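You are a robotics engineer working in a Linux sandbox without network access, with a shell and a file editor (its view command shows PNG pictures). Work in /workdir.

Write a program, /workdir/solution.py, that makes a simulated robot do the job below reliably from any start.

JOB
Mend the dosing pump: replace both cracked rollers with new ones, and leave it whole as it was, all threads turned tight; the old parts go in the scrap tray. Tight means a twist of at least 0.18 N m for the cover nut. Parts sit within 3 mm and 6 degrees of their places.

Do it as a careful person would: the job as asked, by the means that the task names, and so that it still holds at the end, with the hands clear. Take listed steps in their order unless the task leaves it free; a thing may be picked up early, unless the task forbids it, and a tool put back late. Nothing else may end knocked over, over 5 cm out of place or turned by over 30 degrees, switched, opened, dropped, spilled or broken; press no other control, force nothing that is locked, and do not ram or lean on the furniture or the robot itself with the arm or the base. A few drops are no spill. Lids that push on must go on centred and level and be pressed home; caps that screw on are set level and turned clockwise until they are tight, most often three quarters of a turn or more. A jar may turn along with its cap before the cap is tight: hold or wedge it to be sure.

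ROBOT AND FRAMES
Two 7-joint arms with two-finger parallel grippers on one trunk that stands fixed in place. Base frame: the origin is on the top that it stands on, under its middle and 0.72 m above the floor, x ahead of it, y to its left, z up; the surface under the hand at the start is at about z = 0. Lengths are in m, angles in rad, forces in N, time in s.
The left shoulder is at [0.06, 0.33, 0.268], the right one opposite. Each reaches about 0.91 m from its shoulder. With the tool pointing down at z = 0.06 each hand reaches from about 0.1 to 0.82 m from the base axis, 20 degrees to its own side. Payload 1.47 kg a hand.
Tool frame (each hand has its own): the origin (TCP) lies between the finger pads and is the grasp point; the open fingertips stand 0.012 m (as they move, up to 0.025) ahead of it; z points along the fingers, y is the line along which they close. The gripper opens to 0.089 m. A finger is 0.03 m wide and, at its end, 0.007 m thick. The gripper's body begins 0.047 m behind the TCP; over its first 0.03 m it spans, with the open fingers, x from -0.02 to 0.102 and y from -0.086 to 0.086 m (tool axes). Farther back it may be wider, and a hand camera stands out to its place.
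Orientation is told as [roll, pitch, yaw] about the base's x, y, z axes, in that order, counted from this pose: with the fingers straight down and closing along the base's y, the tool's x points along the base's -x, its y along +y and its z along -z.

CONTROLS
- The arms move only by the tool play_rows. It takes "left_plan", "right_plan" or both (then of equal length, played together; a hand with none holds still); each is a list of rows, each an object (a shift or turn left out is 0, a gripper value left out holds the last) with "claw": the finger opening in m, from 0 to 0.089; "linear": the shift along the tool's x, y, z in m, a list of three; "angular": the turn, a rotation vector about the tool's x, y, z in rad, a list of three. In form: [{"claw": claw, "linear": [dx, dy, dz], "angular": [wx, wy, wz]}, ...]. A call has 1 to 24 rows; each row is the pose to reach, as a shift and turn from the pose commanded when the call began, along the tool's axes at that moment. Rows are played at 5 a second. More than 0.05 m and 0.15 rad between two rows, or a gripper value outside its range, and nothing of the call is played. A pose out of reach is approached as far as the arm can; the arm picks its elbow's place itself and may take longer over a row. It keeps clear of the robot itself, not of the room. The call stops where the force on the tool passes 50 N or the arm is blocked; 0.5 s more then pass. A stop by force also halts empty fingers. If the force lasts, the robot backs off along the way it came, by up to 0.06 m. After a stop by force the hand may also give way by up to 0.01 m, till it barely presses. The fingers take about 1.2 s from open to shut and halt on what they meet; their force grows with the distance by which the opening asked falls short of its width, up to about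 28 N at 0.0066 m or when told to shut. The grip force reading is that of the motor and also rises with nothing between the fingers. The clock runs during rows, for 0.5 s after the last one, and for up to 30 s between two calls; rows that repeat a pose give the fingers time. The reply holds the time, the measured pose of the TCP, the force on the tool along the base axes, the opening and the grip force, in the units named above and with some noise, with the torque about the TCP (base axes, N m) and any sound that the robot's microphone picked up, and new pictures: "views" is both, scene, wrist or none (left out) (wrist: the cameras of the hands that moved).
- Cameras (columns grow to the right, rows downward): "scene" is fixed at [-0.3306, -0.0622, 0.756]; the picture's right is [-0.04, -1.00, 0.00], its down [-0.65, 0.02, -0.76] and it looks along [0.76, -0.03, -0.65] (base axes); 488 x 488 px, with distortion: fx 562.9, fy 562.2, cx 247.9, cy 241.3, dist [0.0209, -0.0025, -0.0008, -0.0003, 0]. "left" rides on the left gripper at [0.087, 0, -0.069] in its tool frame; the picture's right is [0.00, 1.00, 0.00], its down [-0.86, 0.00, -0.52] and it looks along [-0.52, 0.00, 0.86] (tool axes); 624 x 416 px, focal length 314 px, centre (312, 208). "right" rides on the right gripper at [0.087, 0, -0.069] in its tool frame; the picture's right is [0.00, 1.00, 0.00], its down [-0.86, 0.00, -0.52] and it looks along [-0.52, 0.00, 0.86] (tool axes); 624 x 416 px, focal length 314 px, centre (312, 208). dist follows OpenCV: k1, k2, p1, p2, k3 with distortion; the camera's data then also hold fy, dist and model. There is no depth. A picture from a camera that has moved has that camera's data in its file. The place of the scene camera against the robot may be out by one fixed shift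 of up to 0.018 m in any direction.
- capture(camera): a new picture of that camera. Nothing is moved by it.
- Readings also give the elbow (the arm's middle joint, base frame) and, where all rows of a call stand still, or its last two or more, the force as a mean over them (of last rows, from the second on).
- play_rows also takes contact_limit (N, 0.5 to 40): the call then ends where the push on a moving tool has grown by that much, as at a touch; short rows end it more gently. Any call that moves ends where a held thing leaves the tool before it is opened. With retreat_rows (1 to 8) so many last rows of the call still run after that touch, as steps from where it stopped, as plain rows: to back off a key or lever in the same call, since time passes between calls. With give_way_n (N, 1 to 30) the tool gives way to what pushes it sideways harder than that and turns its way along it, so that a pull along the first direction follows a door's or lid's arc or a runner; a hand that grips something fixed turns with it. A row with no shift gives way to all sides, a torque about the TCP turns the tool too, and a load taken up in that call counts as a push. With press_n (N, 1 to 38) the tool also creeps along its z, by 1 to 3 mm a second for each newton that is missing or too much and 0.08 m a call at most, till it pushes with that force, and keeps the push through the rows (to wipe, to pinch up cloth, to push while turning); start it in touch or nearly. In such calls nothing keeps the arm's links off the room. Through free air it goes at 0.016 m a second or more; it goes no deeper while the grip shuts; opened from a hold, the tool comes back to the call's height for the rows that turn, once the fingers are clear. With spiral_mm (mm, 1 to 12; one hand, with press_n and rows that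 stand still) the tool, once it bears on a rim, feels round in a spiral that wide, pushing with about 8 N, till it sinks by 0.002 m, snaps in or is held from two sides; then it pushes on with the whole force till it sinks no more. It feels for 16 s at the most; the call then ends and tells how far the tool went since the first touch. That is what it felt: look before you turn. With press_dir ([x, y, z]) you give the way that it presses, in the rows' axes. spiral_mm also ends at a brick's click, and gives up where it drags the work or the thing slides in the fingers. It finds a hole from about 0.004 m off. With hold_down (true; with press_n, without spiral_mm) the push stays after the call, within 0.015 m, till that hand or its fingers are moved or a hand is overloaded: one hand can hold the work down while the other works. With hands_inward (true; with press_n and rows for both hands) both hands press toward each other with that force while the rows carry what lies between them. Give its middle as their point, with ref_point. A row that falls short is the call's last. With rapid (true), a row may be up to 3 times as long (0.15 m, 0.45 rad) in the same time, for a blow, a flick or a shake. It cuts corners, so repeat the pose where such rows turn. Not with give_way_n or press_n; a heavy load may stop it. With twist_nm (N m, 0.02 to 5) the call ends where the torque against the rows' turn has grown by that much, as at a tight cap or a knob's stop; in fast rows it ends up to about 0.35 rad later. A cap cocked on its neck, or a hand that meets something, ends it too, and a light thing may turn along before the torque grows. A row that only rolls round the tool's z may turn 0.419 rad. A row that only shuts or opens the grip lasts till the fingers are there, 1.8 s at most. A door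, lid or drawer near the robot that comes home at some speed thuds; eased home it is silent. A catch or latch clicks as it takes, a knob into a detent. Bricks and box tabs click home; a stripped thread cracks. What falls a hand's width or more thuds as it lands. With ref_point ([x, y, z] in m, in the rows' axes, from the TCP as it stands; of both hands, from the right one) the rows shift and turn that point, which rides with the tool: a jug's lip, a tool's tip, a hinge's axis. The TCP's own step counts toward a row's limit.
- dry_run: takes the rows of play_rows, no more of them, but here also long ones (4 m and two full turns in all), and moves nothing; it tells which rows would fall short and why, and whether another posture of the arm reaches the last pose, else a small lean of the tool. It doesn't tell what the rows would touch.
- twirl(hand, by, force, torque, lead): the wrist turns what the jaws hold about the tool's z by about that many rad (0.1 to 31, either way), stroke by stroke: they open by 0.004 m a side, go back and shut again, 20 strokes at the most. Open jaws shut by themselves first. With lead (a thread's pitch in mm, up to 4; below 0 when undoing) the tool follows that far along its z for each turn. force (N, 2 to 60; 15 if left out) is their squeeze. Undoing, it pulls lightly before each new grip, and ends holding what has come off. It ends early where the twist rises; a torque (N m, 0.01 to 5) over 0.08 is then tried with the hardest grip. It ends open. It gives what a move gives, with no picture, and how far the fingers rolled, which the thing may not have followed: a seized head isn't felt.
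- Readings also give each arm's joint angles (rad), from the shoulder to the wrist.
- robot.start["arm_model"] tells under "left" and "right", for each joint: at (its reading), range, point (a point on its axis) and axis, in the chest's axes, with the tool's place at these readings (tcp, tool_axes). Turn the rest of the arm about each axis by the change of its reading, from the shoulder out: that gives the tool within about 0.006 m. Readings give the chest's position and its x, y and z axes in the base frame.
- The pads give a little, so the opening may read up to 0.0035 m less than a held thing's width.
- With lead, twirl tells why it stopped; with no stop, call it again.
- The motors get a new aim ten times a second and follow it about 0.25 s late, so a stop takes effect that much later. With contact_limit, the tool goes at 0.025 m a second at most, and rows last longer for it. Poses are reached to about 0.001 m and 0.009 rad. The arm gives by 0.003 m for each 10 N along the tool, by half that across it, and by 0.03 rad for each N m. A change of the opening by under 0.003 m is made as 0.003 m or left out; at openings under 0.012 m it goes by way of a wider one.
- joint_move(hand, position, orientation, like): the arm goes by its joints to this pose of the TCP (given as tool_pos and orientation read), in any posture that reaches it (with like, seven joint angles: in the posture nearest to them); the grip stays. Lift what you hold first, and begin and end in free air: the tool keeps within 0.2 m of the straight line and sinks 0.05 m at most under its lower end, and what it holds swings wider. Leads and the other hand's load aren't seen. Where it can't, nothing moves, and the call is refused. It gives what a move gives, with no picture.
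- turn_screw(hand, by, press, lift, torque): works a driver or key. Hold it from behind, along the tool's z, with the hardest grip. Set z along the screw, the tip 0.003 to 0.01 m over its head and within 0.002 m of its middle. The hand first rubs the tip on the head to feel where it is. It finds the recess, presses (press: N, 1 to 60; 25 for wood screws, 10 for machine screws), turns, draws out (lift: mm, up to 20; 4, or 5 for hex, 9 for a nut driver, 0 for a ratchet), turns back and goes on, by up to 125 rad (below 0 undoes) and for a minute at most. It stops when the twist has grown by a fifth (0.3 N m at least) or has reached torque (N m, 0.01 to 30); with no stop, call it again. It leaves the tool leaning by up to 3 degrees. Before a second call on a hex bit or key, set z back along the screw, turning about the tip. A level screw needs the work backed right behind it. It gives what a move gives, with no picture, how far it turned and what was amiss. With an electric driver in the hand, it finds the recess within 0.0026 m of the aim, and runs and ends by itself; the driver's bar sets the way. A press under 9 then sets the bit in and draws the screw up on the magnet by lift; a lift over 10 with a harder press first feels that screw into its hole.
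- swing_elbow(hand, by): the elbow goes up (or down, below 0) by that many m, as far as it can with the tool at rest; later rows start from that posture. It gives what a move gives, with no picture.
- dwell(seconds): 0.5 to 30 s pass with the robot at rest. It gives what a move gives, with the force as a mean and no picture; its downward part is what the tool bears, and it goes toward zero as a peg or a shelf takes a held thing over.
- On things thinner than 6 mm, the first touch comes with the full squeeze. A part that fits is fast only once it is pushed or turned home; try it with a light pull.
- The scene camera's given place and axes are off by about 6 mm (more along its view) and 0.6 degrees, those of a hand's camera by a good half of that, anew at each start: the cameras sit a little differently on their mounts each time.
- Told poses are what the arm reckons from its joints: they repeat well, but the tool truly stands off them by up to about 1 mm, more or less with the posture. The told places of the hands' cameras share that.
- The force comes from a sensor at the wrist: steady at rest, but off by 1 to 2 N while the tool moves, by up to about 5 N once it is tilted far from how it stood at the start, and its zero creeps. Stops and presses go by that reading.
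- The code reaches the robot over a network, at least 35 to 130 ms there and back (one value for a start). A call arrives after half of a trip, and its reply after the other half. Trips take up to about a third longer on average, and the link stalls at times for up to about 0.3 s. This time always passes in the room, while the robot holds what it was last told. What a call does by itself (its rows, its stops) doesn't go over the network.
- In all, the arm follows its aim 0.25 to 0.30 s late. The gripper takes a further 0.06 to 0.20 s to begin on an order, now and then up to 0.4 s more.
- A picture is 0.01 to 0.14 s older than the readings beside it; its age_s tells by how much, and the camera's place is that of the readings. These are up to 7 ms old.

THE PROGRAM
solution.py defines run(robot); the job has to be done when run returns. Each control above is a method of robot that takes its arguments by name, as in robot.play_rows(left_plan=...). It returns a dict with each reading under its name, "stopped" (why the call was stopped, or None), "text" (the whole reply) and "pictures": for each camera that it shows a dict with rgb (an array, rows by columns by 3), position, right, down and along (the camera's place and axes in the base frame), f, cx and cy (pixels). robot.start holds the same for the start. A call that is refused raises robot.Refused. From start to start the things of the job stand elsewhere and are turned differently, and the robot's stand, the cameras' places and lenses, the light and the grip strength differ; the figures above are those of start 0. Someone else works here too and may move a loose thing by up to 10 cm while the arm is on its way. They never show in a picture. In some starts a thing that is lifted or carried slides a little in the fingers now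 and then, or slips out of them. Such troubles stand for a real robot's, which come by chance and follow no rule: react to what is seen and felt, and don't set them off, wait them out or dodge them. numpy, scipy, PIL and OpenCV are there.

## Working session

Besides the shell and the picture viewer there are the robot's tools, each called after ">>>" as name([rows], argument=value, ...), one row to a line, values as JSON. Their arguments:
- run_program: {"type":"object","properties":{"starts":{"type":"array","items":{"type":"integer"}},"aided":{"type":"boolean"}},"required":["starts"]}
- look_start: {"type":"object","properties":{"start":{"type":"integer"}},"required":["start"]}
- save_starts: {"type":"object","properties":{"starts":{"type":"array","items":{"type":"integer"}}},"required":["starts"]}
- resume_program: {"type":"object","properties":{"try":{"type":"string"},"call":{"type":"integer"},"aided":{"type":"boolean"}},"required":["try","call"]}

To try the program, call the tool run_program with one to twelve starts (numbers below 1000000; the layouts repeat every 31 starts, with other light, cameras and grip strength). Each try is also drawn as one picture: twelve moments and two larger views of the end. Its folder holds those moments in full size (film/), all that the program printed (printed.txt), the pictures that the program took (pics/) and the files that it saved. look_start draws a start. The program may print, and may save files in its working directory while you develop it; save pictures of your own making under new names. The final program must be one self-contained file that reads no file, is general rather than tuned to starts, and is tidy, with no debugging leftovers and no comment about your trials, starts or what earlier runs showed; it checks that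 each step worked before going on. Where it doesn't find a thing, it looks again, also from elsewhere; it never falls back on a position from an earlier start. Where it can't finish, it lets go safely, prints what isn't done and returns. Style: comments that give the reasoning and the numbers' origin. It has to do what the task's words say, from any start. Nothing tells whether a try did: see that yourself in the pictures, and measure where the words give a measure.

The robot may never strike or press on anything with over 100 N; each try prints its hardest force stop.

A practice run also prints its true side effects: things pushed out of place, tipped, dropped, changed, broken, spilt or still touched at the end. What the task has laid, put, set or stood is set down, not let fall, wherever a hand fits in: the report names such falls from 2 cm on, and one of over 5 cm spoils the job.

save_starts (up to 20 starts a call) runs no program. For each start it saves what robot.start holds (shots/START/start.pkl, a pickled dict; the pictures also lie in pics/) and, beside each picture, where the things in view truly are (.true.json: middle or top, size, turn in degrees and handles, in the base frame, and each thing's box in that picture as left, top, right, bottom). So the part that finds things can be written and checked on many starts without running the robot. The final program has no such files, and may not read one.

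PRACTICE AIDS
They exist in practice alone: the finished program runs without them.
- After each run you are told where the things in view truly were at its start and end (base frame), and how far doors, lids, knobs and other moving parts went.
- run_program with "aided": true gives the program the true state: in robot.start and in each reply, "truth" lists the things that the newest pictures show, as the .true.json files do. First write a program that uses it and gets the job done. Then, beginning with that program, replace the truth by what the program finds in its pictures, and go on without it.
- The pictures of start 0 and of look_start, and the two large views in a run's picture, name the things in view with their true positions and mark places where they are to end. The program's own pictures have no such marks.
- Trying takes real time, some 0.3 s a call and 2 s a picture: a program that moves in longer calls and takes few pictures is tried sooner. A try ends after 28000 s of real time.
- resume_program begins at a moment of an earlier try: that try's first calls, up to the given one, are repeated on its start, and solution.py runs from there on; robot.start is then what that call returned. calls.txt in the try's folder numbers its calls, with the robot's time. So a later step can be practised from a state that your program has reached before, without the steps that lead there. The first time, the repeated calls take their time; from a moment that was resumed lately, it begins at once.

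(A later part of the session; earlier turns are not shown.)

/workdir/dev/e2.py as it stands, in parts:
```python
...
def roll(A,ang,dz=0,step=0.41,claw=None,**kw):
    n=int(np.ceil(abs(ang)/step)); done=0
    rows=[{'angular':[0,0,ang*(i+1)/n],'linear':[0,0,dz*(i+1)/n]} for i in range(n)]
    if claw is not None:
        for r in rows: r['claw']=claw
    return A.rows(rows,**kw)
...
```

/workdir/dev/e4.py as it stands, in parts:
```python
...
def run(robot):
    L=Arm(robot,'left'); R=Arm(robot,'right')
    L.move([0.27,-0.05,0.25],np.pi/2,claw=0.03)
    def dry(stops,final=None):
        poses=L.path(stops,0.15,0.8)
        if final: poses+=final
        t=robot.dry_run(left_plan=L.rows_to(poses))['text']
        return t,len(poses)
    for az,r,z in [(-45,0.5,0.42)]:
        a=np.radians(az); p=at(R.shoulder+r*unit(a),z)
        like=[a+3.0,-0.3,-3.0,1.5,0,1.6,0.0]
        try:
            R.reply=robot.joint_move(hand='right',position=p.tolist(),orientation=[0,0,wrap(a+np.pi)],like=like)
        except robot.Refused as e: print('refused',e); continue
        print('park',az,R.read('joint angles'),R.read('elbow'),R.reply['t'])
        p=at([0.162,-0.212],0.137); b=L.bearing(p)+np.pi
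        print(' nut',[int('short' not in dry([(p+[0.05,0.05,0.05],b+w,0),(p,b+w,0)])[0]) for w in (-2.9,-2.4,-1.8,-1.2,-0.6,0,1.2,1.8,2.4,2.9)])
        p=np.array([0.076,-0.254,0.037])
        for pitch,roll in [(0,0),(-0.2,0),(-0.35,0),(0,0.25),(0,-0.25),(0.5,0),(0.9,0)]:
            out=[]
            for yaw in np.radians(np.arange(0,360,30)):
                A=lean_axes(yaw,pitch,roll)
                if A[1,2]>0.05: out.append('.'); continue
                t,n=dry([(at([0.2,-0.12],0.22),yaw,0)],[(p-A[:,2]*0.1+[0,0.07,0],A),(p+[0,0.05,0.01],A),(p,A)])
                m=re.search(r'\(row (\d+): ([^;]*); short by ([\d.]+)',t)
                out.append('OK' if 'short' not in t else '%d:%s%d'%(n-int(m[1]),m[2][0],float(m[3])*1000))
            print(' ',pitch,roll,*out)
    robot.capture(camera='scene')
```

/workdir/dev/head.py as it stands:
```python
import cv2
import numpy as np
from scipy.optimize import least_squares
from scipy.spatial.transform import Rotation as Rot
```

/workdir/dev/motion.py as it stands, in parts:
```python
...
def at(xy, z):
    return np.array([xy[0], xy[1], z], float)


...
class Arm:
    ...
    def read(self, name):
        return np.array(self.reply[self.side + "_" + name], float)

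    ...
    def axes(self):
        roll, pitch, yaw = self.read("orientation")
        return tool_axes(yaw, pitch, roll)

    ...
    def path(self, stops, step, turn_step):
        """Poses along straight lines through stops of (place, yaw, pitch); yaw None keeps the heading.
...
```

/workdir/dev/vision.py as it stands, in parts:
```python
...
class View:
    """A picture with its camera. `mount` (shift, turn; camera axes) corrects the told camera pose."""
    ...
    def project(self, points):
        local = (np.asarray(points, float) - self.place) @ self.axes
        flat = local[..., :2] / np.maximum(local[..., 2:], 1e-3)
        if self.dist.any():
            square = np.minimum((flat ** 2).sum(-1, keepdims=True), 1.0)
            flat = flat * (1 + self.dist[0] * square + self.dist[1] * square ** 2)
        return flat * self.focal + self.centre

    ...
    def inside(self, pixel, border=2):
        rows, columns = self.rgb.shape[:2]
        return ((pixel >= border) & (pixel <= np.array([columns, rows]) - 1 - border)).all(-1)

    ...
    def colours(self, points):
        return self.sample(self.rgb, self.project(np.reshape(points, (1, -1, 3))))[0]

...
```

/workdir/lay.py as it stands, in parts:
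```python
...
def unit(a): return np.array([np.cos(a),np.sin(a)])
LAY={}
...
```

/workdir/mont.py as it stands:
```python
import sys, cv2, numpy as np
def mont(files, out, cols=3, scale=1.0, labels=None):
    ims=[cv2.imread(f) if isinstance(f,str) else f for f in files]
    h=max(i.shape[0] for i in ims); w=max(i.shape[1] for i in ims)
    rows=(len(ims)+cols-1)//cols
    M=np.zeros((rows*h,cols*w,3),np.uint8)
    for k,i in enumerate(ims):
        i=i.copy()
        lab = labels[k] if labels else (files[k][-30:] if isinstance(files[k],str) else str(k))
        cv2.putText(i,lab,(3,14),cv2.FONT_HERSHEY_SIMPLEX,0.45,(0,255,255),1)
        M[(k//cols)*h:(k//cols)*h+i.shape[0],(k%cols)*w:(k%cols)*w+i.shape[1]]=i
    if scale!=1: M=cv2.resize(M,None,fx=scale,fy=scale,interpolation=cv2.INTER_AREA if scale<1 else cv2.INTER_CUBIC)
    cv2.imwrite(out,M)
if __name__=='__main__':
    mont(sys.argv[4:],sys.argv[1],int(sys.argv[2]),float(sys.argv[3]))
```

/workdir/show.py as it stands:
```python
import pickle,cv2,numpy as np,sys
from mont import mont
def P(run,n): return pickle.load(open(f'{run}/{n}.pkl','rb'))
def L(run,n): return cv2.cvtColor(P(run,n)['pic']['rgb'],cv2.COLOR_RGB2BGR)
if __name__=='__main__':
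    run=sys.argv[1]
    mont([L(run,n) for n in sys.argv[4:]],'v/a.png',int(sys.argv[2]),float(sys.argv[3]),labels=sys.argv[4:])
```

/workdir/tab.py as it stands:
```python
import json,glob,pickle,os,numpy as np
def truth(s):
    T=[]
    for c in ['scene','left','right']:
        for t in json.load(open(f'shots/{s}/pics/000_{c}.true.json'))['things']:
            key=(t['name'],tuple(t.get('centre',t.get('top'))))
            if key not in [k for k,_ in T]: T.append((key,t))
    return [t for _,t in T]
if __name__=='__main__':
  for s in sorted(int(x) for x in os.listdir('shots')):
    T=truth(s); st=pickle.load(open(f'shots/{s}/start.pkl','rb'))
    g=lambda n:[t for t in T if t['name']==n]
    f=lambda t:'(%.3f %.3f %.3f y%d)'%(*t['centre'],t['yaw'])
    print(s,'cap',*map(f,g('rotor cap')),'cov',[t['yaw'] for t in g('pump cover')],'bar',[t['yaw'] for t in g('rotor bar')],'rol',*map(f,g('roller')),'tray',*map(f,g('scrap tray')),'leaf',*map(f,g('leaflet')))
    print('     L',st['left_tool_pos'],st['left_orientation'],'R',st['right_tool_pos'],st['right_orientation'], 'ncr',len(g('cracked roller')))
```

```bash
cd /workdir; cat > t_col.py <<'E'
exec(open('dev/head.py').read()+open('dev/motion.py').read()+open('dev/vision.py').read())
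import pickle,os
from lay import LAY
rows=[]
for s in sorted(int(x) for x in os.listdir('shots')):
    st=pickle.load(open(f'shots/{s}/start.pkl','rb')); d=LAY[s%31]
    c=d['pump cover'][0]; a=np.radians(c['yaw']); o=np.array(c['centre'][:2]); U,V=unit(a),unit(a+np.pi/2)
    v=View(st['pictures']['left'])
    def col(p):
        px=v.project(np.array(p))
        if not v.inside(px,4) or px[1]>260: return None
        return v.colours(np.array(p))[0].round().astype(int).tolist()
    print(s,'h',col(at(o,0.125)),'nut',col(at(o-U*0.062,0.127)),'mat',col(at(o-U*0.12+V*0.1,0)),'tab',col(at(o-U*0.12+V*0.16,0)),'tray',[col(at(t['centre'],0.007)) for t in d.get('scrap tray',[])],'rol',[col(at(np.array(t['centre'][:2])+[0,0.006],0.026)) for t in d.get('roller',[])])
E
python3 t_col.py; python3 - <<'E'
import cv2,pickle,os
os.chdir('/workdir')
from mont import mont
S=[0,3,4,5,7,9,11,12,13,14,15,17,18,19,20,22,23,24,25,26]
mont([cv2.cvtColor(pickle.load(open(f'shots/{s}/start.pkl','rb'))['pictures']['left']['rgb'],cv2.COLOR_RGB2BGR) for s in S],'v/a.png',4,0.65,labels=list(map(str,S)))
E
```

```text
0 h [58, 96, 193] nut [63, 59, 56] mat [81, 88, 98] tab [115, 112, 109] tray [[199, 56, 48]] rol [None, [162, 152, 141]]
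1 h None nut None mat [75, 93, 117] tab [81, 98, 124] tray [] rol [None, [68, 76, 86]]
2 h None nut None mat [83, 104, 123] tab [86, 105, 120] tray [None] rol [None, None]
3 h [69, 112, 220] nut [80, 83, 86] mat [85, 108, 131] tab [80, 98, 117] tray [None] rol [[186, 191, 190], None]
4 h [41, 76, 166] nut [49, 50, 56] mat [84, 101, 132] tab [89, 105, 135] tray [[221, 64, 64]] rol [None, [29, 29, 33]]
5 h [47, 90, 202] nut [56, 57, 60] mat [76, 93, 113] tab [73, 88, 104] tray [None] rol [[243, 248, 246], [254, 255, 254]]
6 h [38, 50, 67] nut [59, 63, 69] mat [60, 76, 97] tab [64, 82, 103] tray [None] rol [None, None]
7 h None nut None mat [78, 93, 101] tab [83, 98, 106] tray [None] rol [None, None]
8 h None nut None mat [78, 89, 100] tab [83, 93, 102] tray [None] rol [None, None]
9 h None nut None mat None tab [73, 82, 88] tray [] rol [None, None]
10 h None nut None mat None tab None tray [[204, 53, 45]] rol [[253, 253, 252], [249, 247, 245]]
11 h None nut None mat [69, 84, 99] tab [75, 87, 104] tray [None] rol [[144, 142, 140], [122, 120, 115]]
12 h None nut None mat [63, 74, 88] tab [67, 77, 91] tray [None] rol [[24, 22, 19], None]
13 h None nut None mat None tab [104, 122, 140] tray [] rol [None, None]
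14 h None nut None mat [79, 92, 102] tab [86, 98, 108] tray [None] rol [None, None]
15 h None nut None mat None tab [90, 106, 117] tray [] rol [None, None]
17 h [59, 106, 223] nut [64, 64, 66] mat [92, 111, 135] tab [95, 114, 139] tray [[218, 63, 58]] rol [[241, 242, 242], [244, 244, 242]]
18 h None nut None mat [90, 104, 118] tab [92, 107, 121] tray [] rol [None, None]
19 h None nut None mat [65, 77, 85] tab [69, 79, 86] tray [None] rol [None, [173, 163, 146]]
20 h None nut None mat [101, 104, 111] tab [106, 102, 106] tray [] rol [[255, 229, 204], None]
21 h None nut None mat None tab [90, 108, 121] tray [None] rol [None]
22 h [38, 73, 148] nut [36, 35, 37] mat [63, 76, 89] tab [72, 84, 98] tray [None] rol [[251, 251, 247], [243, 241, 234]]
23 h None nut None mat None tab [64, 65, 70] tray [None] rol [None, None]
24 h None nut None mat [84, 102, 124] tab [88, 106, 130] tray [] rol [None, None]
25 h [42, 82, 174] nut [47, 45, 45] mat [77, 92, 105] tab [81, 90, 101] tray [[196, 57, 49]] rol [None, None]
26 h None nut None mat [81, 100, 119] tab [83, 101, 122] tray [None] rol [None, None]
27 h None nut None mat [79, 92, 105] tab [87, 93, 99] tray [None] rol [None, None]
28 h [45, 83, 173] nut [48, 47, 45] mat [79, 94, 104] tab [82, 97, 106] tray [[201, 58, 47]] rol [None, [230, 230, 219]]
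29 h None nut None mat None tab [114, 120, 131] tray [] rol [None, None]
30 h None nut None mat [76, 91, 113] tab [129, 131, 137] tray [] rol [[232, 229, 227], None]
31 h [50, 82, 165] nut [66, 65, 64] mat [66, 77, 88] tab [69, 78, 88] tray [None] rol [None, None]
32 h None nut None mat None tab None tray [] rol [None, None]
33 h [46, 91, 197] nut [50, 53, 53] mat [79, 100, 117] tab [80, 98, 114] tray [[203, 62, 56]] rol [None, [242, 244, 238]]
35 h None nut None mat [91, 107, 127] tab [93, 103, 116] tray [None] rol [None, None]
36 h [50, 89, 181] nut [63, 65, 66] mat [88, 108, 131] tab [81, 96, 115] tray [None] rol [[209, 209, 206], [213, 213, 213]]
38 h [62, 112, 235] nut [66, 68, 70] mat [100, 121, 147] tab [103, 121, 145] tray [None] rol [None, None]
47 h None nut None mat None tab [73, 84, 96] tray [] rol [None, None]
```

View /workdir/v/a.png

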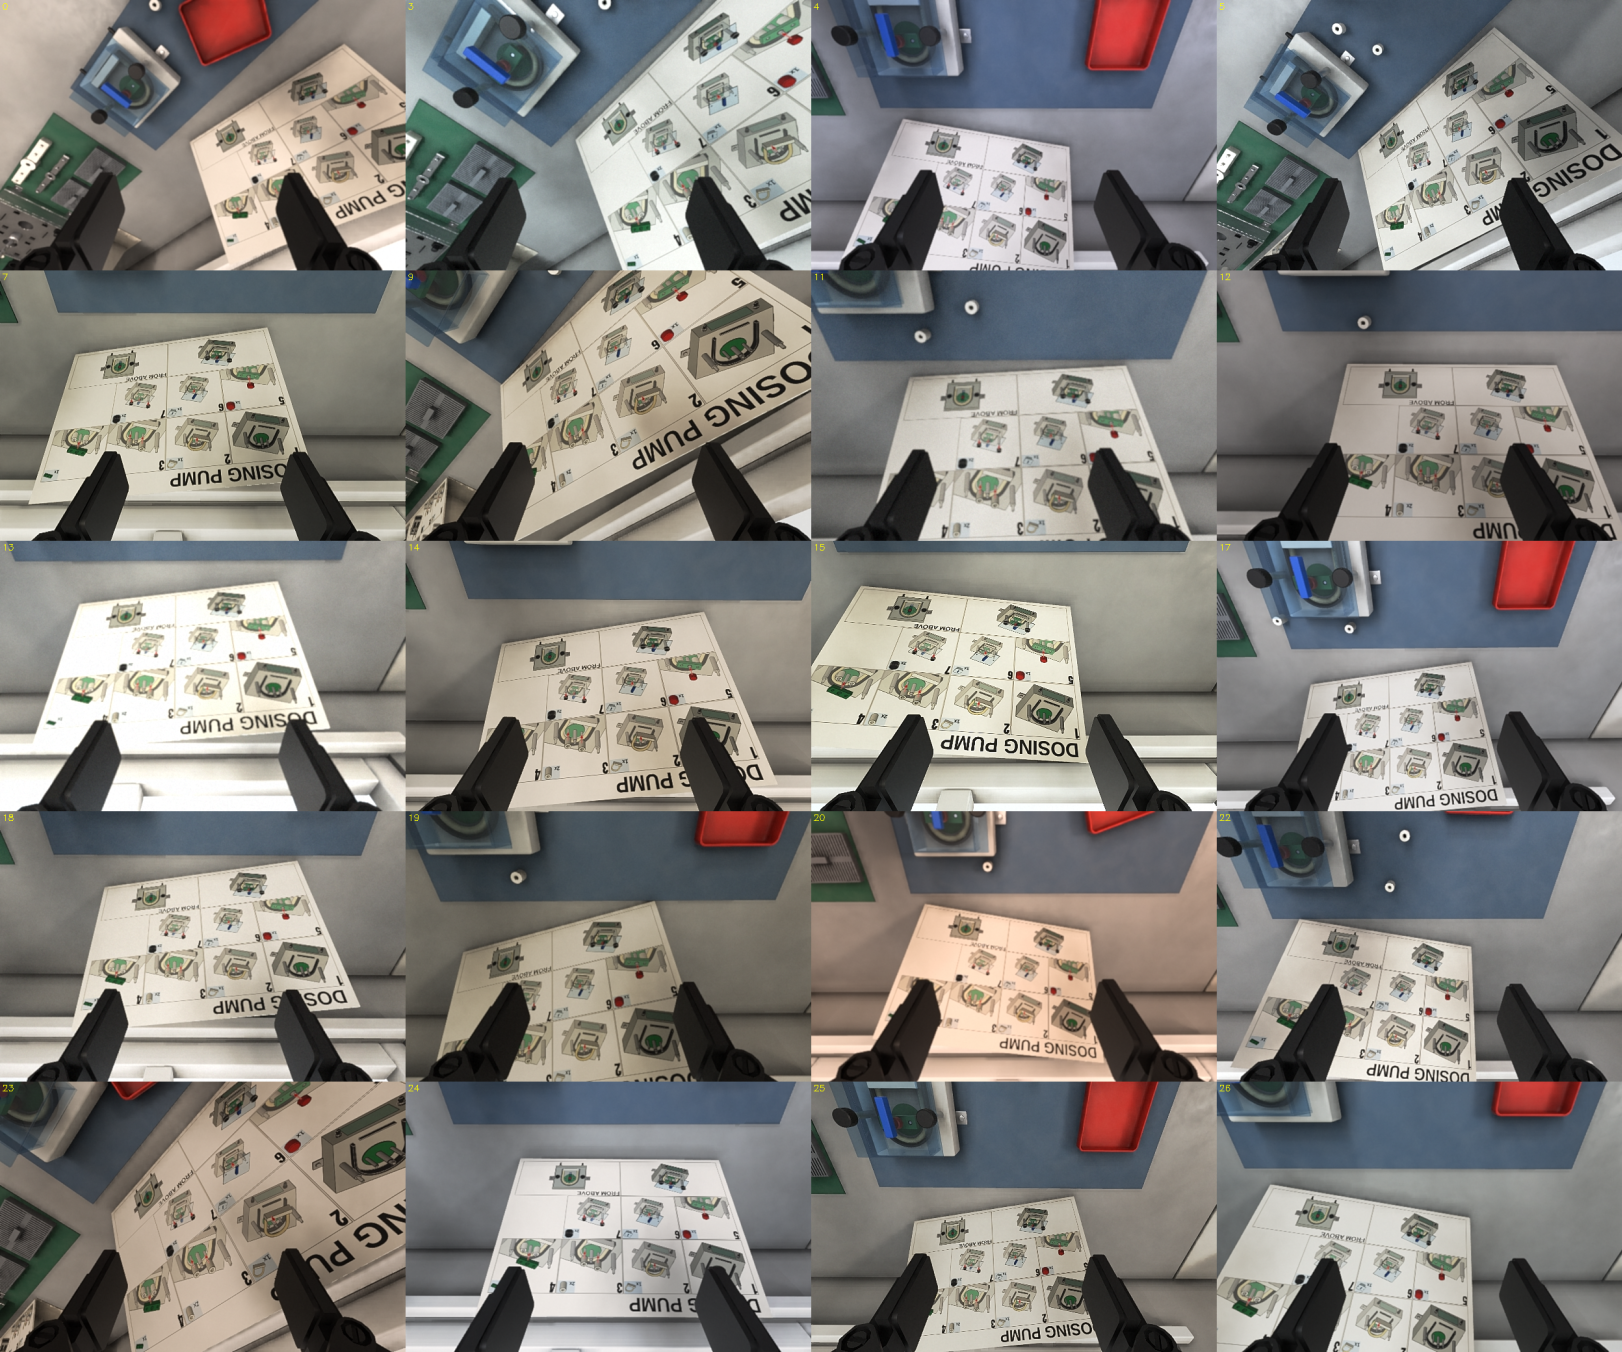

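```bash
cd /workdir
cat > dev/vision.py <<'E'


# ---------------------------------------------------------------- pictures

def turned(yaw):
    c, s = np.cos(yaw), np.sin(yaw)
    return np.array([[c, -s, 0], [s, c, 0], [0, 0, 1.0]])


def circle(radius, z, n=36):
    a = np.arange(n) * 2 * np.pi / n
    return np.column_stack([radius * np.cos(a), radius * np.sin(a), np.full(n, z)])


def cylinder(radius, height, bevel=0.001):
    """Rim points of an upright cylinder whose top centre is the origin."""
    return np.vstack([circle(radius - bevel, 0), circle(radius, -bevel), circle(radius, -height)])


def block(half_x, half_y, height, bevel=0.001):
    """Corner points of a block whose top centre is the origin."""
    signs = [(1, 1), (1, -1), (-1, -1), (-1, 1)]
    layers = [(bevel, bevel, 0.0)] + [(a, b, z) for z in (-bevel, -height) for a, b in ((bevel, 0), (0, bevel))]
    return np.array([[sx * (half_x - a), sy * (half_y - b), z] for a, b, z in layers for sx, sy in signs])


def blurred(image, sigma):
    return cv2.GaussianBlur(image, (0, 0), sigma)


# Edges are sought in differences of channels: blur moves no edge in these.
TINTS = {"dark": (-1 / 3, -1 / 3, -1 / 3), "white": (1 / 3, 1 / 3, 1 / 3), "red": (1, -0.5, -0.5),
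         "green": (-0.5, 1, -0.5), "blue": (-0.5, -0.5, 1), "brown": (0, 1, -1)}


def white_balance(picture):
    """Channel gains that take the cast out: what is bright here (bench, card, robot) is grey or white."""
    rgb = np.asarray(picture["rgb"], np.float32)[::4, ::4, :3].reshape(-1, 3)
    rgb = rgb[rgb.max(1) < 250] + 1
    bright = rgb[rgb.min(1) > np.percentile(rgb.min(1), 55)]
    return (1 / np.median(bright / bright.mean(1, keepdims=True), axis=0)).astype(np.float32)


class View:
    """A picture of the hand's camera. `mount` (shift and turn, camera axes) corrects the told camera pose."""

    def __init__(self, picture, gains, mount, fingers=()):
        self.rgb = np.asarray(picture["rgb"], np.float32)[..., :3] * gains
        self.told_place = np.array(picture["position"], float)
        self.told_axes = Rot.from_matrix(np.column_stack([picture[k] for k in ("right", "down", "along")])).as_matrix()
        self.focal = float(picture["f"])
        self.centre = np.array([picture["cx"], picture["cy"]], float)
        self.set_mount(mount)
        self.open = ~self.covered(fingers, 6)

    def set_mount(self, mount):
        self.place = self.told_place + self.told_axes @ mount[:3]
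        self.axes = self.told_axes @ Rot.from_rotvec(mount[3:]).as_matrix()

    def project(self, points):
        local = (np.asarray(points, float) - self.place) @ self.axes
        return local[..., :2] / np.maximum(local[..., 2:], 0.01) * self.focal + self.centre

    def on_plane(self, pixel, z):
        """Where the rays through these pixels meet the level plane at height z."""
        flat = (np.asarray(pixel, float) - self.centre) / self.focal
        ray = np.concatenate([flat, np.ones_like(flat[..., :1])], -1) @ self.axes.T
        return self.place + ray * (z - self.place[2]) / np.minimum(ray[..., 2:], -1e-3)

    def inside(self, pixel, border=2):
        rows, columns = self.rgb.shape[:2]
        return ((pixel >= border) & (pixel <= np.array([columns, rows]) - 1 - border)).all(-1)

    def covered(self, bodies, margin):
        """The mask of the pixels that these convex bodies (arrays of points) cover."""
        mask = np.zeros(self.rgb.shape[:2], np.uint8)
        for points in bodies:
            hull = cv2.convexHull(self.project(points).round().astype(np.int32))
            cv2.fillConvexPoly(mask, hull, 1)
            cv2.polylines(mask, [hull], True, 1, 2 * margin + 1)
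        return mask > 0

    def sample(self, image, pixel):
        """The image's values at pixels given as an array of (rows, columns, 2); 0 outside of it."""
        return cv2.remap(image.astype(np.float32), np.clip(pixel, -1e4, 1e4).astype(np.float32), None, cv2.INTER_LINEAR)

    def at_points(self, image, points):
        return self.sample(image, self.project(np.reshape(points, (1, -1, 3))))[0]

    def tint(self, name):
        return self.rgb @ np.array(TINTS[name], np.float32)

    def mask(self, colour):
        """The pixels of a colour, by ratios of channels, so that the exposure does not matter.

        Blue to green is 2 on the handle and 1.2 on the mat; red to green is 3.4 on cap and tray
        and 1.6 on an old roller; a nut has half the blue of the mat or bench round it.
        """
        r, g, b = np.moveaxis(blurred(self.rgb, 0.8) + 3, -1, 0)
        if colour == "dark":
            small = cv2.resize(np.clip(b, 0, 255).astype(np.uint8), None, fx=0.125, fy=0.125, interpolation=cv2.INTER_AREA)
            around = cv2.resize(cv2.medianBlur(small, 21), b.shape[::-1])
            return (b < 0.7 * around) & (b < 1.3 * r) & (r < 1.3 * b) & (g < 1.3 * r)
        return {"blue": (b > 1.6 * g) & (b > 2.2 * r),
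                "red": (r > 2 * g) & (r > 2 * b),
                "green": (g > 1.5 * r) & (g > 1.25 * b),
                "brown": (r > 1.25 * g) & (r < 2.4 * g) & (g > 1.2 * b),
                "mat": (b > 1.22 * r) & (b < 2.2 * r) & (b > 1.08 * g) & (g > r),
                "white": (b < 1.2 * r) & (r < 1.2 * b) & (g < 1.15 * r) & (r < 1.15 * g)}[colour]

    def blobs(self, mask, least):
        """Pixel lists (column, row) of the mask's connected patches, largest first."""
        _, labels, stats, _ = cv2.connectedComponentsWithStats((mask & self.open).astype(np.uint8))
        order = [k for k in 1 + np.argsort(-stats[1:, 4]) if stats[k, 4] >= least]
        return [np.argwhere(labels == k)[:, ::-1].astype(float) for k in order[:25]]


OUTLINE_POINTS = 80


def outline_edges(view, shape, place, axes, tint, reach):
    """Looks for the edge of a convex shape up to `reach` pixels from where it should be.

    Returns the outline's points (in the shape's frame), the pixels found for them and the outward normals.
    """
    pixel = view.project(place + shape @ axes.T)
    hull = cv2.convexHull(pixel.astype(np.float32), returnPoints=False)[:, 0]
    corners = pixel[hull]
    sides = np.roll(corners, -1, 0) - corners
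    lengths = np.linalg.norm(sides, axis=1) + 1e-9
    ends = np.cumsum(lengths)
    along = (np.arange(OUTLINE_POINTS) + 0.5) * ends[-1] / OUTLINE_POINTS
    side = np.searchsorted(ends, along)
    share = ((along - ends[side] + lengths[side]) / lengths[side])[:, None]
    points = shape[hull[side]] * (1 - share) + shape[np.roll(hull, -1)[side]] * share
    normals = sides[side][:, ::-1] * [1, -1] / lengths[side, None]
    start = view.project(place + points @ axes.T)
    normals *= np.sign(((start - corners.mean(0)) * normals).sum(1))[:, None]
    steps = np.arange(-reach - 1.5, reach + 1.51, 0.5)
    profile = view.sample(blurred(view.tint(tint), 0.7), start[:, None] + steps[None, :, None] * normals[:, None])
    fall = profile[:, :-4] - profile[:, 4:]
    steps = steps[2:-2]
    # Of two edges on a line the nearer one wins unless the other is far stronger.
    best = np.clip(np.argmax(fall * np.exp(-0.5 * (steps / reach) ** 2), axis=1), 1, len(steps) - 2)
    a, b, c = (fall[np.arange(len(best)), best + k] for k in (-1, 0, 1))
    offset = steps[best] + 0.5 * np.clip(0.5 * (a - c) / np.minimum(a - 2 * b + c, -1e-3), -1, 1)
    good = (b > max(4.0, 0.2 * np.percentile(b, 70))) & view.inside(start, reach + 2)
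    return points[good], (start + offset[:, None] * normals)[good], normals[good]


def edge_misses(view, edges, place, axes):
    points, pixel, normals = edges
    return ((view.project(place + points @ axes.T) - pixel) * normals).sum(1)
E
cat > dev/parts.py <<'E'


# ---------------------------------------------------------------- the parts and how they are found

TIP = 0.025  # how far the nearly shut fingertips stand ahead of the TCP
MAT = 0.003  # the mat's thickness


class Kind:
    """A kind of thing. Its place is the centre of its top, its heading that of its length.

    half: half length and width of what is seen and gripped (one number: a radius); height: of that;
    hold: the TCP's height over the top in a grip; base: half length, half width and height of a
    body under it. The sizes are those of this pump model, in m.
    """

    def __init__(self, colour, half, height, hold=0.0, base=None, bore=None):
        self.colour, self.height, self.hold, self.base = colour, height, hold, base
        self.round = np.isscalar(half)
        self.half = np.broadcast_to(half, 2).astype(float)
        self.width = 2 * self.half[1]
        self.tall = height + (base[2] if base else 0)
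        self.radius = half if self.round else float(np.hypot(*(base or half)[:2]))
        self.shape = cylinder(half, height) if self.round else block(*half, height)
        # A white roller's side has the grey of the bench; its top and its bore always stand out.
        self.outlines = [(circle(half, 0), colour), (circle(bore, 0), "dark")] if bore else [(self.shape, colour)]


# Each hold leaves the fingertips 1 to 3 mm over what lies under the part or, for a roller, beside it.
NUT = Kind("dark", 0.013, 0.018, hold=0.010)
COVER = Kind("blue", (0.0275, 0.006), 0.016, hold=0.012, base=(0.063, 0.074, 0.058))
CAP = Kind("red", 0.009, 0.013, hold=0.014)
BAR = Kind("green", (0.030, 0.010), 0.010, hold=0.0165)
OLD_ROLLER = Kind("brown", 0.009, 0.024, hold=0.0125)
NEW_ROLLER = Kind("white", 0.009, 0.024, hold=0.0125, bore=0.0038)
TRAY = Kind("red", (0.075, 0.060), 0.030)


class Sighting:
    """Where a thing was seen; share is the part of its outline that lay on an edge of the picture."""

    def __init__(self, top, yaw, share):
        self.top, self.yaw, self.share = top, yaw, share


def settle(view, kind, top, yaw, reaches=(7, 4, 3)):
    """Slides and turns the model on its level until its outlines lie on the picture's edges."""
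    x = np.array([top[0], top[1], yaw] + [0.0] * len(kind.outlines))
    start = x.copy()
    for reach in reaches:
        edges = [outline_edges(view, shape, at(x, top[2]), turned(x[2]), tint, reach) for shape, tint in kind.outlines]

        def misses(x):
            # Each outline may be a little fat or thin all round; weak pulls fix what the edges leave free.
            found = [edge_misses(view, e, at(x, top[2]), turned(x[2])) + fat for e, fat in zip(edges, x[3:])]
            return np.concatenate(found + [(x[:2] - start[:2]) * 30, (x[2:3] - yaw) * (1e3 if kind.round else 1), x[3:] * 2])

        fit = least_squares(misses, x, loss="soft_l1", f_scale=reach / 6, x_scale=[1e-3, 1e-3, 1e-2] + [1] * len(edges))
        x = fit.x
    share = (np.abs(fit.fun[:-len(x)]) < 1.0).sum() / (OUTLINE_POINTS * len(edges))
    return Sighting(at(x, top[2]), x[2], share)


def floor_under(view, kind, place):
    """The height of what a thing stands on, by the colour round its foot: the blue mat or the bench."""
    ring = at(place, 0) + circle(kind.radius + 0.008, 0)
    mat, grey = (view.at_points(view.mask(colour), ring).sum() for colour in ("mat", "white"))
    return MAT if mat > 0.7 * grey else 0.0


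def ring_places(view):
    """Where a white ring of a roller's size, with a dark bore and darker round it, lies at a roller's height."""
    top = NEW_ROLLER.tall + MAT / 2
    steps = np.arange(-0.33, 0.33, 0.001)
    middle = view.on_plane(view.centre - [0, 60], top)
    grid = np.dstack(np.meshgrid(middle[0] + steps, middle[1] + steps, [top]))
    pixel = view.project(grid)
    light = np.log(blurred(view.sample(view.tint("white"), pixel), 0.8) + 10)
    around = lambda radius: np.sort([np.roll(light, tuple(np.round(p[:2]).astype(int)), (0, 1)) for p in circle(radius, 0, 12)], axis=0)
    ring, outside = around(6.3), around(13)
    score = np.minimum(0.5 * (ring[1] - blurred(light, 1.0)), ring[4] - outside[8])
    score[view.sample(view.open & view.mask("white"), pixel) < 0.5] = 0
    peaks = (score > 0.04) & (score == cv2.dilate(score, np.ones((15, 15), np.uint8))) & view.inside(pixel, 6)
    return grid[peaks][np.argsort(-score[peaks])][:8]


def sightings(view, kind):
    """All things of a kind that stand on the bench in this picture."""
    guesses = []
    if kind is NEW_ROLLER:
        guesses = [(place, 0.0) for place in ring_places(view)]
    else:
        top = kind.tall + MAT / 2
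        for pixels in view.blobs(view.mask(kind.colour), 25):
            flat = view.on_plane(pixels, top - kind.height / 2)[:, :2]
            box = cv2.boxPoints(cv2.minAreaRect((flat * 1000).astype(np.float32))) / 1000
            length = max(box[1] - box[0], box[2] - box[1], key=np.linalg.norm)
            place, yaw = at(box.mean(0), top), np.arctan2(length[1], length[0])
            area = cv2.contourArea(cv2.convexHull(view.project(place + kind.shape @ turned(yaw).T).astype(np.float32)))
            if 0.5 * area < len(pixels) < 1.5 * area:
                guesses.append((place, yaw))
    found = []
    for place, yaw in guesses:
        # A pixel covers more ground from afar; the search must not jump to the next edge of a small thing.
        pixels_across = kind.width * view.focal / np.linalg.norm(place - view.place)
        reaches = np.clip(pixels_across * np.array([0.2, 0.1, 0.05]), 2, 14)
        top = view.on_plane(view.project(place), kind.tall + floor_under(view, kind, place))
        seen = settle(view, kind, top, yaw, reaches)
        if seen.share > 0.5:
            found.append(seen)
    return found
E
cat > t_lib.py <<'E'
import sys,pickle,os,glob,json
import numpy as np
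src=''.join(open(f'dev/{n}.py').read() for n in ['head','motion','vision','parts','bench'] if os.path.exists(f'dev/{n}.py'))
exec(src)
from show import P
from mont import mont
def bgr(v): return cv2.cvtColor(np.clip(v.rgb,0,255).astype(np.uint8),cv2.COLOR_RGB2BGR)
def draw(im,v,pts,col=(0,255,255)):
    h=cv2.convexHull((v.project(pts)*16).astype(np.int32)); cv2.polylines(im,[h],True,col,1,cv2.LINE_AA,4)
E
cat > t_find.py <<'E'
exec(open('t_lib.py').read())
import time
NAMES={'roller':NEW_ROLLER,'cover nut':NUT,'rotor cap':CAP,'rotor bar':BAR,'pump cover':COVER,'scrap tray':TRAY,'cracked roller':OLD_ROLLER}
def test(tag,pic,truth,gains):
    v=View(pic,gains,np.zeros(6)); out=[]
    for n,k in NAMES.items():
        T=[t for t in truth if t['name']==n and t['foot_top_z'][0]<0.02 and v.inside(v.project(np.array(t['centre'])),5)]
        S=sightings(v,k)
        for t in T:
            d=[np.linalg.norm(s.top[:2]-t['centre'][:2]) for s in S]
            if d and min(d)<0.02:
                s=S.pop(int(np.argmin(d))); out.append('%s ok %s %.2f'%(n,np.round((s.top-at(t['centre'],t['foot_top_z'][1]))*1000).astype(int),s.share))
            else: out.append('%s MISSED %s'%(n,v.project(np.array(t['centre'])).round()))
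        for s in S: out.append('%s FALSE %s %s %.2f'%(n,s.top[:2].round(2),v.project(s.top).round(),s.share))
    print(tag,' | '.join(out))
t=time.time()
for d in sorted(glob.glob('runs/013_*')):
    g=white_balance(P(d,'first')['pic']); print(g)
    for n in ('first','s0','s1'): D=P(d,n); test(d[-7:]+n,D['pic'],D['truth'],g)
g=white_balance(pickle.load(open('shots/2/start.pkl','rb'))['pictures']['left'])
for r,ns in (('008',['c0']),('010',['e0','e3']),('011',['r0','b0','c0','k0','n0'])):
    for n in ns: D=P(f'runs/{r}_start2',n); test(r+n,D['pic'],D['truth'],g)
print(time.time()-t)
E
python3 t_find.py
```

```text
[1.0175861  1.0107033  0.97222227]
_start1first roller ok [ 2 -9  0] 1.00 | roller FALSE [ 0.09 -0.28] [77. 70.] 0.68 | roller FALSE [0.09 0.26] [483.  71.] 0.69 | roller FALSE [0.44 0.15] [385. 307.] 0.66 | roller FALSE [ 0.04 -0.28] [71. 27.] 0.73 | roller FALSE [0.45 0.17] [400. 311.] 0.63 | roller FALSE [0.44 0.16] [392. 308.] 0.66 | roller FALSE [0.45 0.18] [406. 313.] 0.73 | cover nut FALSE [ 0.15 -0.23] [121. 119.] 1.00 | cover nut FALSE [0.56 0.12] [363. 371.] 0.61 | cover nut FALSE [0.46 0.16] [392. 319.] 0.56 | cover nut FALSE [ 0.45 -0.06] [255. 311.] 0.80 | cover nut FALSE [ 0.62 -0.08] [247. 405.] 0.95 | rotor cap FALSE [0.64 0.22] [418. 413.] 0.57 | pump cover FALSE [ 0.16 -0.13] [179. 117.] 0.89 | scrap tray ok [ 1 -8  0] 0.75
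_start1s0 roller MISSED [89.  7.] | roller ok [  3 -10   0] 1.00 | roller FALSE [0.1  0.27] [395.  74.] 0.71 | roller FALSE [0.1  0.36] [464.  75.] 0.59 | roller FALSE [0.44 0.15] [303. 321.] 0.60 | roller FALSE [0.45 0.18] [323. 328.] 0.57 | roller FALSE [0.44 0.16] [311. 323.] 0.53 | roller FALSE [0.12 0.31] [429.  95.] 0.63 | roller FALSE [ 0.52 -0.04] [174. 373.] 0.66 | cover nut FALSE [ 0.14 -0.27] [ -2. 110.] 0.51 | cover nut FALSE [0.46 0.15] [307. 333.] 0.53 | pump cover FALSE [ 0.15 -0.15] [ 56. 108.] 0.86 | scrap tray ok [ 1 -9  0] 0.85
_start1s1 roller ok [ 3 -8  0] 1.00 | roller ok [ 2 -9  0] 1.00 | roller FALSE [ 0.18 -0.2 ] [277. 173.] 0.57 | roller FALSE [ 0.42 -0.06] [371. 344.] 0.57 | roller FALSE [ 0.04 -0.29] [209.  70.] 0.62 | cover nut FALSE [ 0.45 -0.04] [387. 358.] 0.75 | pump cover FALSE [ 0.16 -0.1 ] [352. 160.] 0.82 | scrap tray FALSE [0.09 0.15] [539. 108.] 0.89
[0.97633135 1.         1.0246913 ]
start10first roller ok [-1  2  0] 1.00 | roller ok [-2  2  0] 1.00 | roller FALSE [0.09 0.37] [396.  67.] 0.68 | cover nut FALSE [0.15 0.08] [177. 111.] 0.56 | pump cover FALSE [0.14 0.01] [101. 104.] 0.88 | scrap tray MISSED [179. 360.]
start10s0 roller ok [-1  1  0] 1.00 | roller ok [-1  1  0] 1.00 | roller FALSE [ 0.49 -0.23] [104. 243.] 0.57 | roller FALSE [ 0.27 -0.2 ] [118.  77.] 0.53 | roller FALSE [ 0.28 -0.14] [160.  85.] 0.53 | cover nut FALSE [ 0.43 -0.35] [ 24. 202.] 0.54 | cover nut FALSE [ 0.31 -0.31] [ 40. 108.] 0.51 | scrap tray ok [0 2 0] 0.91
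start10s1 roller ok [-1  2  0] 1.00 | roller ok [-1  2  0] 1.00 | roller FALSE [0.03 0.28] [488.  69.] 0.64 | roller FALSE [0.09 0.28] [486. 110.] 0.61 | roller FALSE [ 0.04 -0.27] [79. 70.] 0.62 | roller FALSE [0.11 0.32] [519. 129.] 0.69 | cover nut FALSE [ 0.22 -0.38] [ 15. 203.] 0.54 | cover nut FALSE [ 0.34 -0.36] [ 34. 285.] 0.88 | pump cover FALSE [0.14 0.04] [312. 147.] 0.84
[0.9772727 0.9813333 1.0436507]
start21first roller ok [2 1 0] 0.96 | roller ok [1 0 0] 1.00 | roller FALSE [ 0.52 -0.06] [304. 352.] 0.54 | roller FALSE [ 0.01 -0.03] [318.   7.] 0.56 | roller FALSE [ 0.4  -0.13] [258. 287.] 0.78 | roller FALSE [ 0.51 -0.07] [299. 349.] 0.61 | roller FALSE [0.46 0.12] [417. 318.] 0.74 | roller FALSE [ 0.04 -0.27] [136.  28.] 0.71 | cover nut FALSE [0.47 0.1 ] [403. 321.] 0.56 | cover nut FALSE [0.56 0.06] [373. 371.] 0.56 | cover nut FALSE [ 0.6  -0.14] [256. 394.] 1.00 | pump cover FALSE [ 0.15 -0.17] [210. 115.] 0.89 | scrap tray ok [1 2 0] 0.91
start21s0 roller MISSED [37. 83.] | roller ok [2 1 0] 1.00 | roller FALSE [0.45 0.09] [289. 346.] 0.64 | roller FALSE [0.12 0.32] [460. 118.] 0.60 | roller FALSE [0.44 0.08] [282. 343.] 0.64 | cover nut FALSE [ 0.15 -0.31] [ -3. 137.] 0.51 | cover nut FALSE [0.47 0.09] [284. 357.] 0.53 | cover nut FALSE [0.55 0.14] [318. 407.] 0.53 | cover nut FALSE [ 0.17 -0.06] [177. 150.] 0.54 | pump cover FALSE [ 0.15 -0.19] [ 53. 136.] 0.86 | scrap tray ok [2 0 0] 0.93
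start21s1 roller ok [2 0 0] 1.00 | roller ok [1 0 0] 1.00 | roller FALSE [ 0.18 -0.24] [282. 174.] 0.63 | roller FALSE [ 0.04 -0.28] [251.  71.] 0.67 | roller FALSE [0.45 0.12] [529. 364.] 0.66 | cover nut FALSE [ 0.43 -0.1 ] [379. 346.] 0.69 | pump cover FALSE [ 0.16 -0.14] [357. 157.] 0.90 | scrap tray FALSE [0.14 0.19] [598. 148.] 0.51
[0.9353741 1.0044445 1.0682926]
start29first roller ok [-4  5  0] 1.00 | roller MISSED [438.   8.] | roller FALSE [ 0.09 -0.27] [154.  66.] 0.64 | roller FALSE [0.52 0.12] [422. 351.] 0.64 | roller FALSE [ 0.4  -0.09] [293. 283.] 0.72 | roller FALSE [ 0.38 -0.08] [298. 269.] 0.69 | roller FALSE [ 0.5  -0.01] [341. 343.] 0.54 | roller FALSE [ 0.52 -0.  ] [349. 353.] 0.71 | cover nut FALSE [ 0.43 -0.07] [304. 301.] 0.74 | cover nut FALSE [0.54 0.11] [416. 360.] 0.56 | cover nut FALSE [ 0.59 -0.07] [306. 388.] 1.00 | rotor cap FALSE [0.62 0.22] [475. 403.] 0.99 | pump cover FALSE [ 0.15 -0.16] [232. 114.] 0.80 | scrap tray ok [-4  4  0] 0.90
start29s0 roller ok [-5  5  0] 0.96 | roller ok [-3  5  0] 1.00 | roller FALSE [0.43 0.12] [310. 331.] 0.65 | roller FALSE [0.43 0.13] [317. 332.] 0.68 | roller FALSE [0.12 0.33] [461. 111.] 0.59 | roller FALSE [0.49 0.13] [314. 372.] 0.59 | cover nut FALSE [ 0.14 -0.31] [ -2. 132.] 0.51 | cover nut FALSE [0.45 0.13] [314. 343.] 0.53 | pump cover FALSE [ 0.15 -0.18] [ 55. 130.] 0.85 | scrap tray ok [-4  5  0] 0.91
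start29s1 roller ok [-3  3  0] 1.00 | roller ok [-1  2  0] 1.00 | roller FALSE [ 0.43 -0.05] [417. 351.] 0.59 | roller FALSE [ 0.17 -0.23] [285. 171.] 0.58 | roller FALSE [ 0.38 -0.08] [397. 314.] 0.63 | roller FALSE [ 0.15 -0.52] [ 80. 157.] 0.70 | cover nut FALSE [ 0.42 -0.06] [406. 342.] 0.70 | pump cover FALSE [ 0.15 -0.14] [363. 155.] 0.81
008c0 pump cover ok [ 1  0 -3] 1.00
010e0 roller ok [0 1 0] 0.96 | roller FALSE [0.1  0.26] [493. 384.] 0.71 | cover nut ok [ 1  1 -1] 0.96 | cover nut MISSED [36. 20.] | rotor cap ok [1 1 0] 1.00 | rotor bar ok [2 1 0] 0.86 | scrap tray MISSED [294. 363.] | cracked roller MISSED [293. 380.] | cracked roller MISSED [291. 347.]
010e3 cover nut ok [ 2  0 -1] 1.00 | cover nut ok [ 1  0 -1] 0.70 | rotor cap ok [1 0 0] 1.00 | rotor bar ok [2 0 0] 1.00 | pump cover ok [ 3  0 -3] 1.00 | scrap tray MISSED [297. 271.] | cracked roller MISSED [297. 286.] | cracked roller MISSED [296. 255.] | cracked roller FALSE [-0.19  0.46] [624. 398.] 0.55
011r0 roller ok [0 1 0] 0.92 | cover nut ok [ 2  1 -1] 1.00 | cover nut MISSED [  8. 258.] | rotor cap ok [2 1 0] 0.91 | rotor bar ok [2 1 0] 1.00
011b0 cover nut ok [ 1  1 -1] 0.99 | cover nut ok [ 0  1 -1] 0.90 | rotor cap ok [1 1 0] 1.00 | rotor bar ok [0 6 0] 0.82 | cracked roller MISSED [359. 408.]
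011c0 cover nut ok [ 1  0 -1] 0.90 | cover nut MISSED [ 16. 123.] | rotor cap ok [0 0 0] 1.00
011k0 pump cover ok [ 2  1 -3] 1.00
011n0 cover nut ok [ 1  0 -1] 0.96 | cover nut ok [ 1  0 -1] 0.93
8.425386905670166
```

```bash
cd /workdir; cat > t_hand.py <<'E'
exec(open('t_lib.py').read())
def finger(opening,side):
    h=opening/2
    lv=[(0.025,0.015,0,0.008),(0.008,0.015,0,0.013),(-0.005,0.016,0,0.02),(-0.025,0.02,0.005,0.038),(-0.047,0.02,0.005,0.045)]
    return [np.array([[sx*x,side*(h+y),z] for sx in(-1,1) for y in (a,b)]) for z,x,a,b in lv]
ims=[]
for r,n in (('009','d0'),('010','e0'),('010','e3'),('008','b0'),('011','k3'),('011','n2')):
    D=P(f'runs/{r}_start2',n); v=View(D['pic'],1,np.zeros(6)); im=(255*(bgr(v)/255.)**0.55).astype(np.uint8)
    for s in(-1,1):
        for l in finger(D['w'],s): draw(im,v,D['p']+l@D['R'].T)
    ims.append(im[200:,80:544]); print(D['w'])
mont(ims,'v/a.png',2,1.8,labels=['']*6)
E
python3 t_hand.py
```

```text
0.0296
0.04
0.0176
0.0888
0.012
0.0259
```

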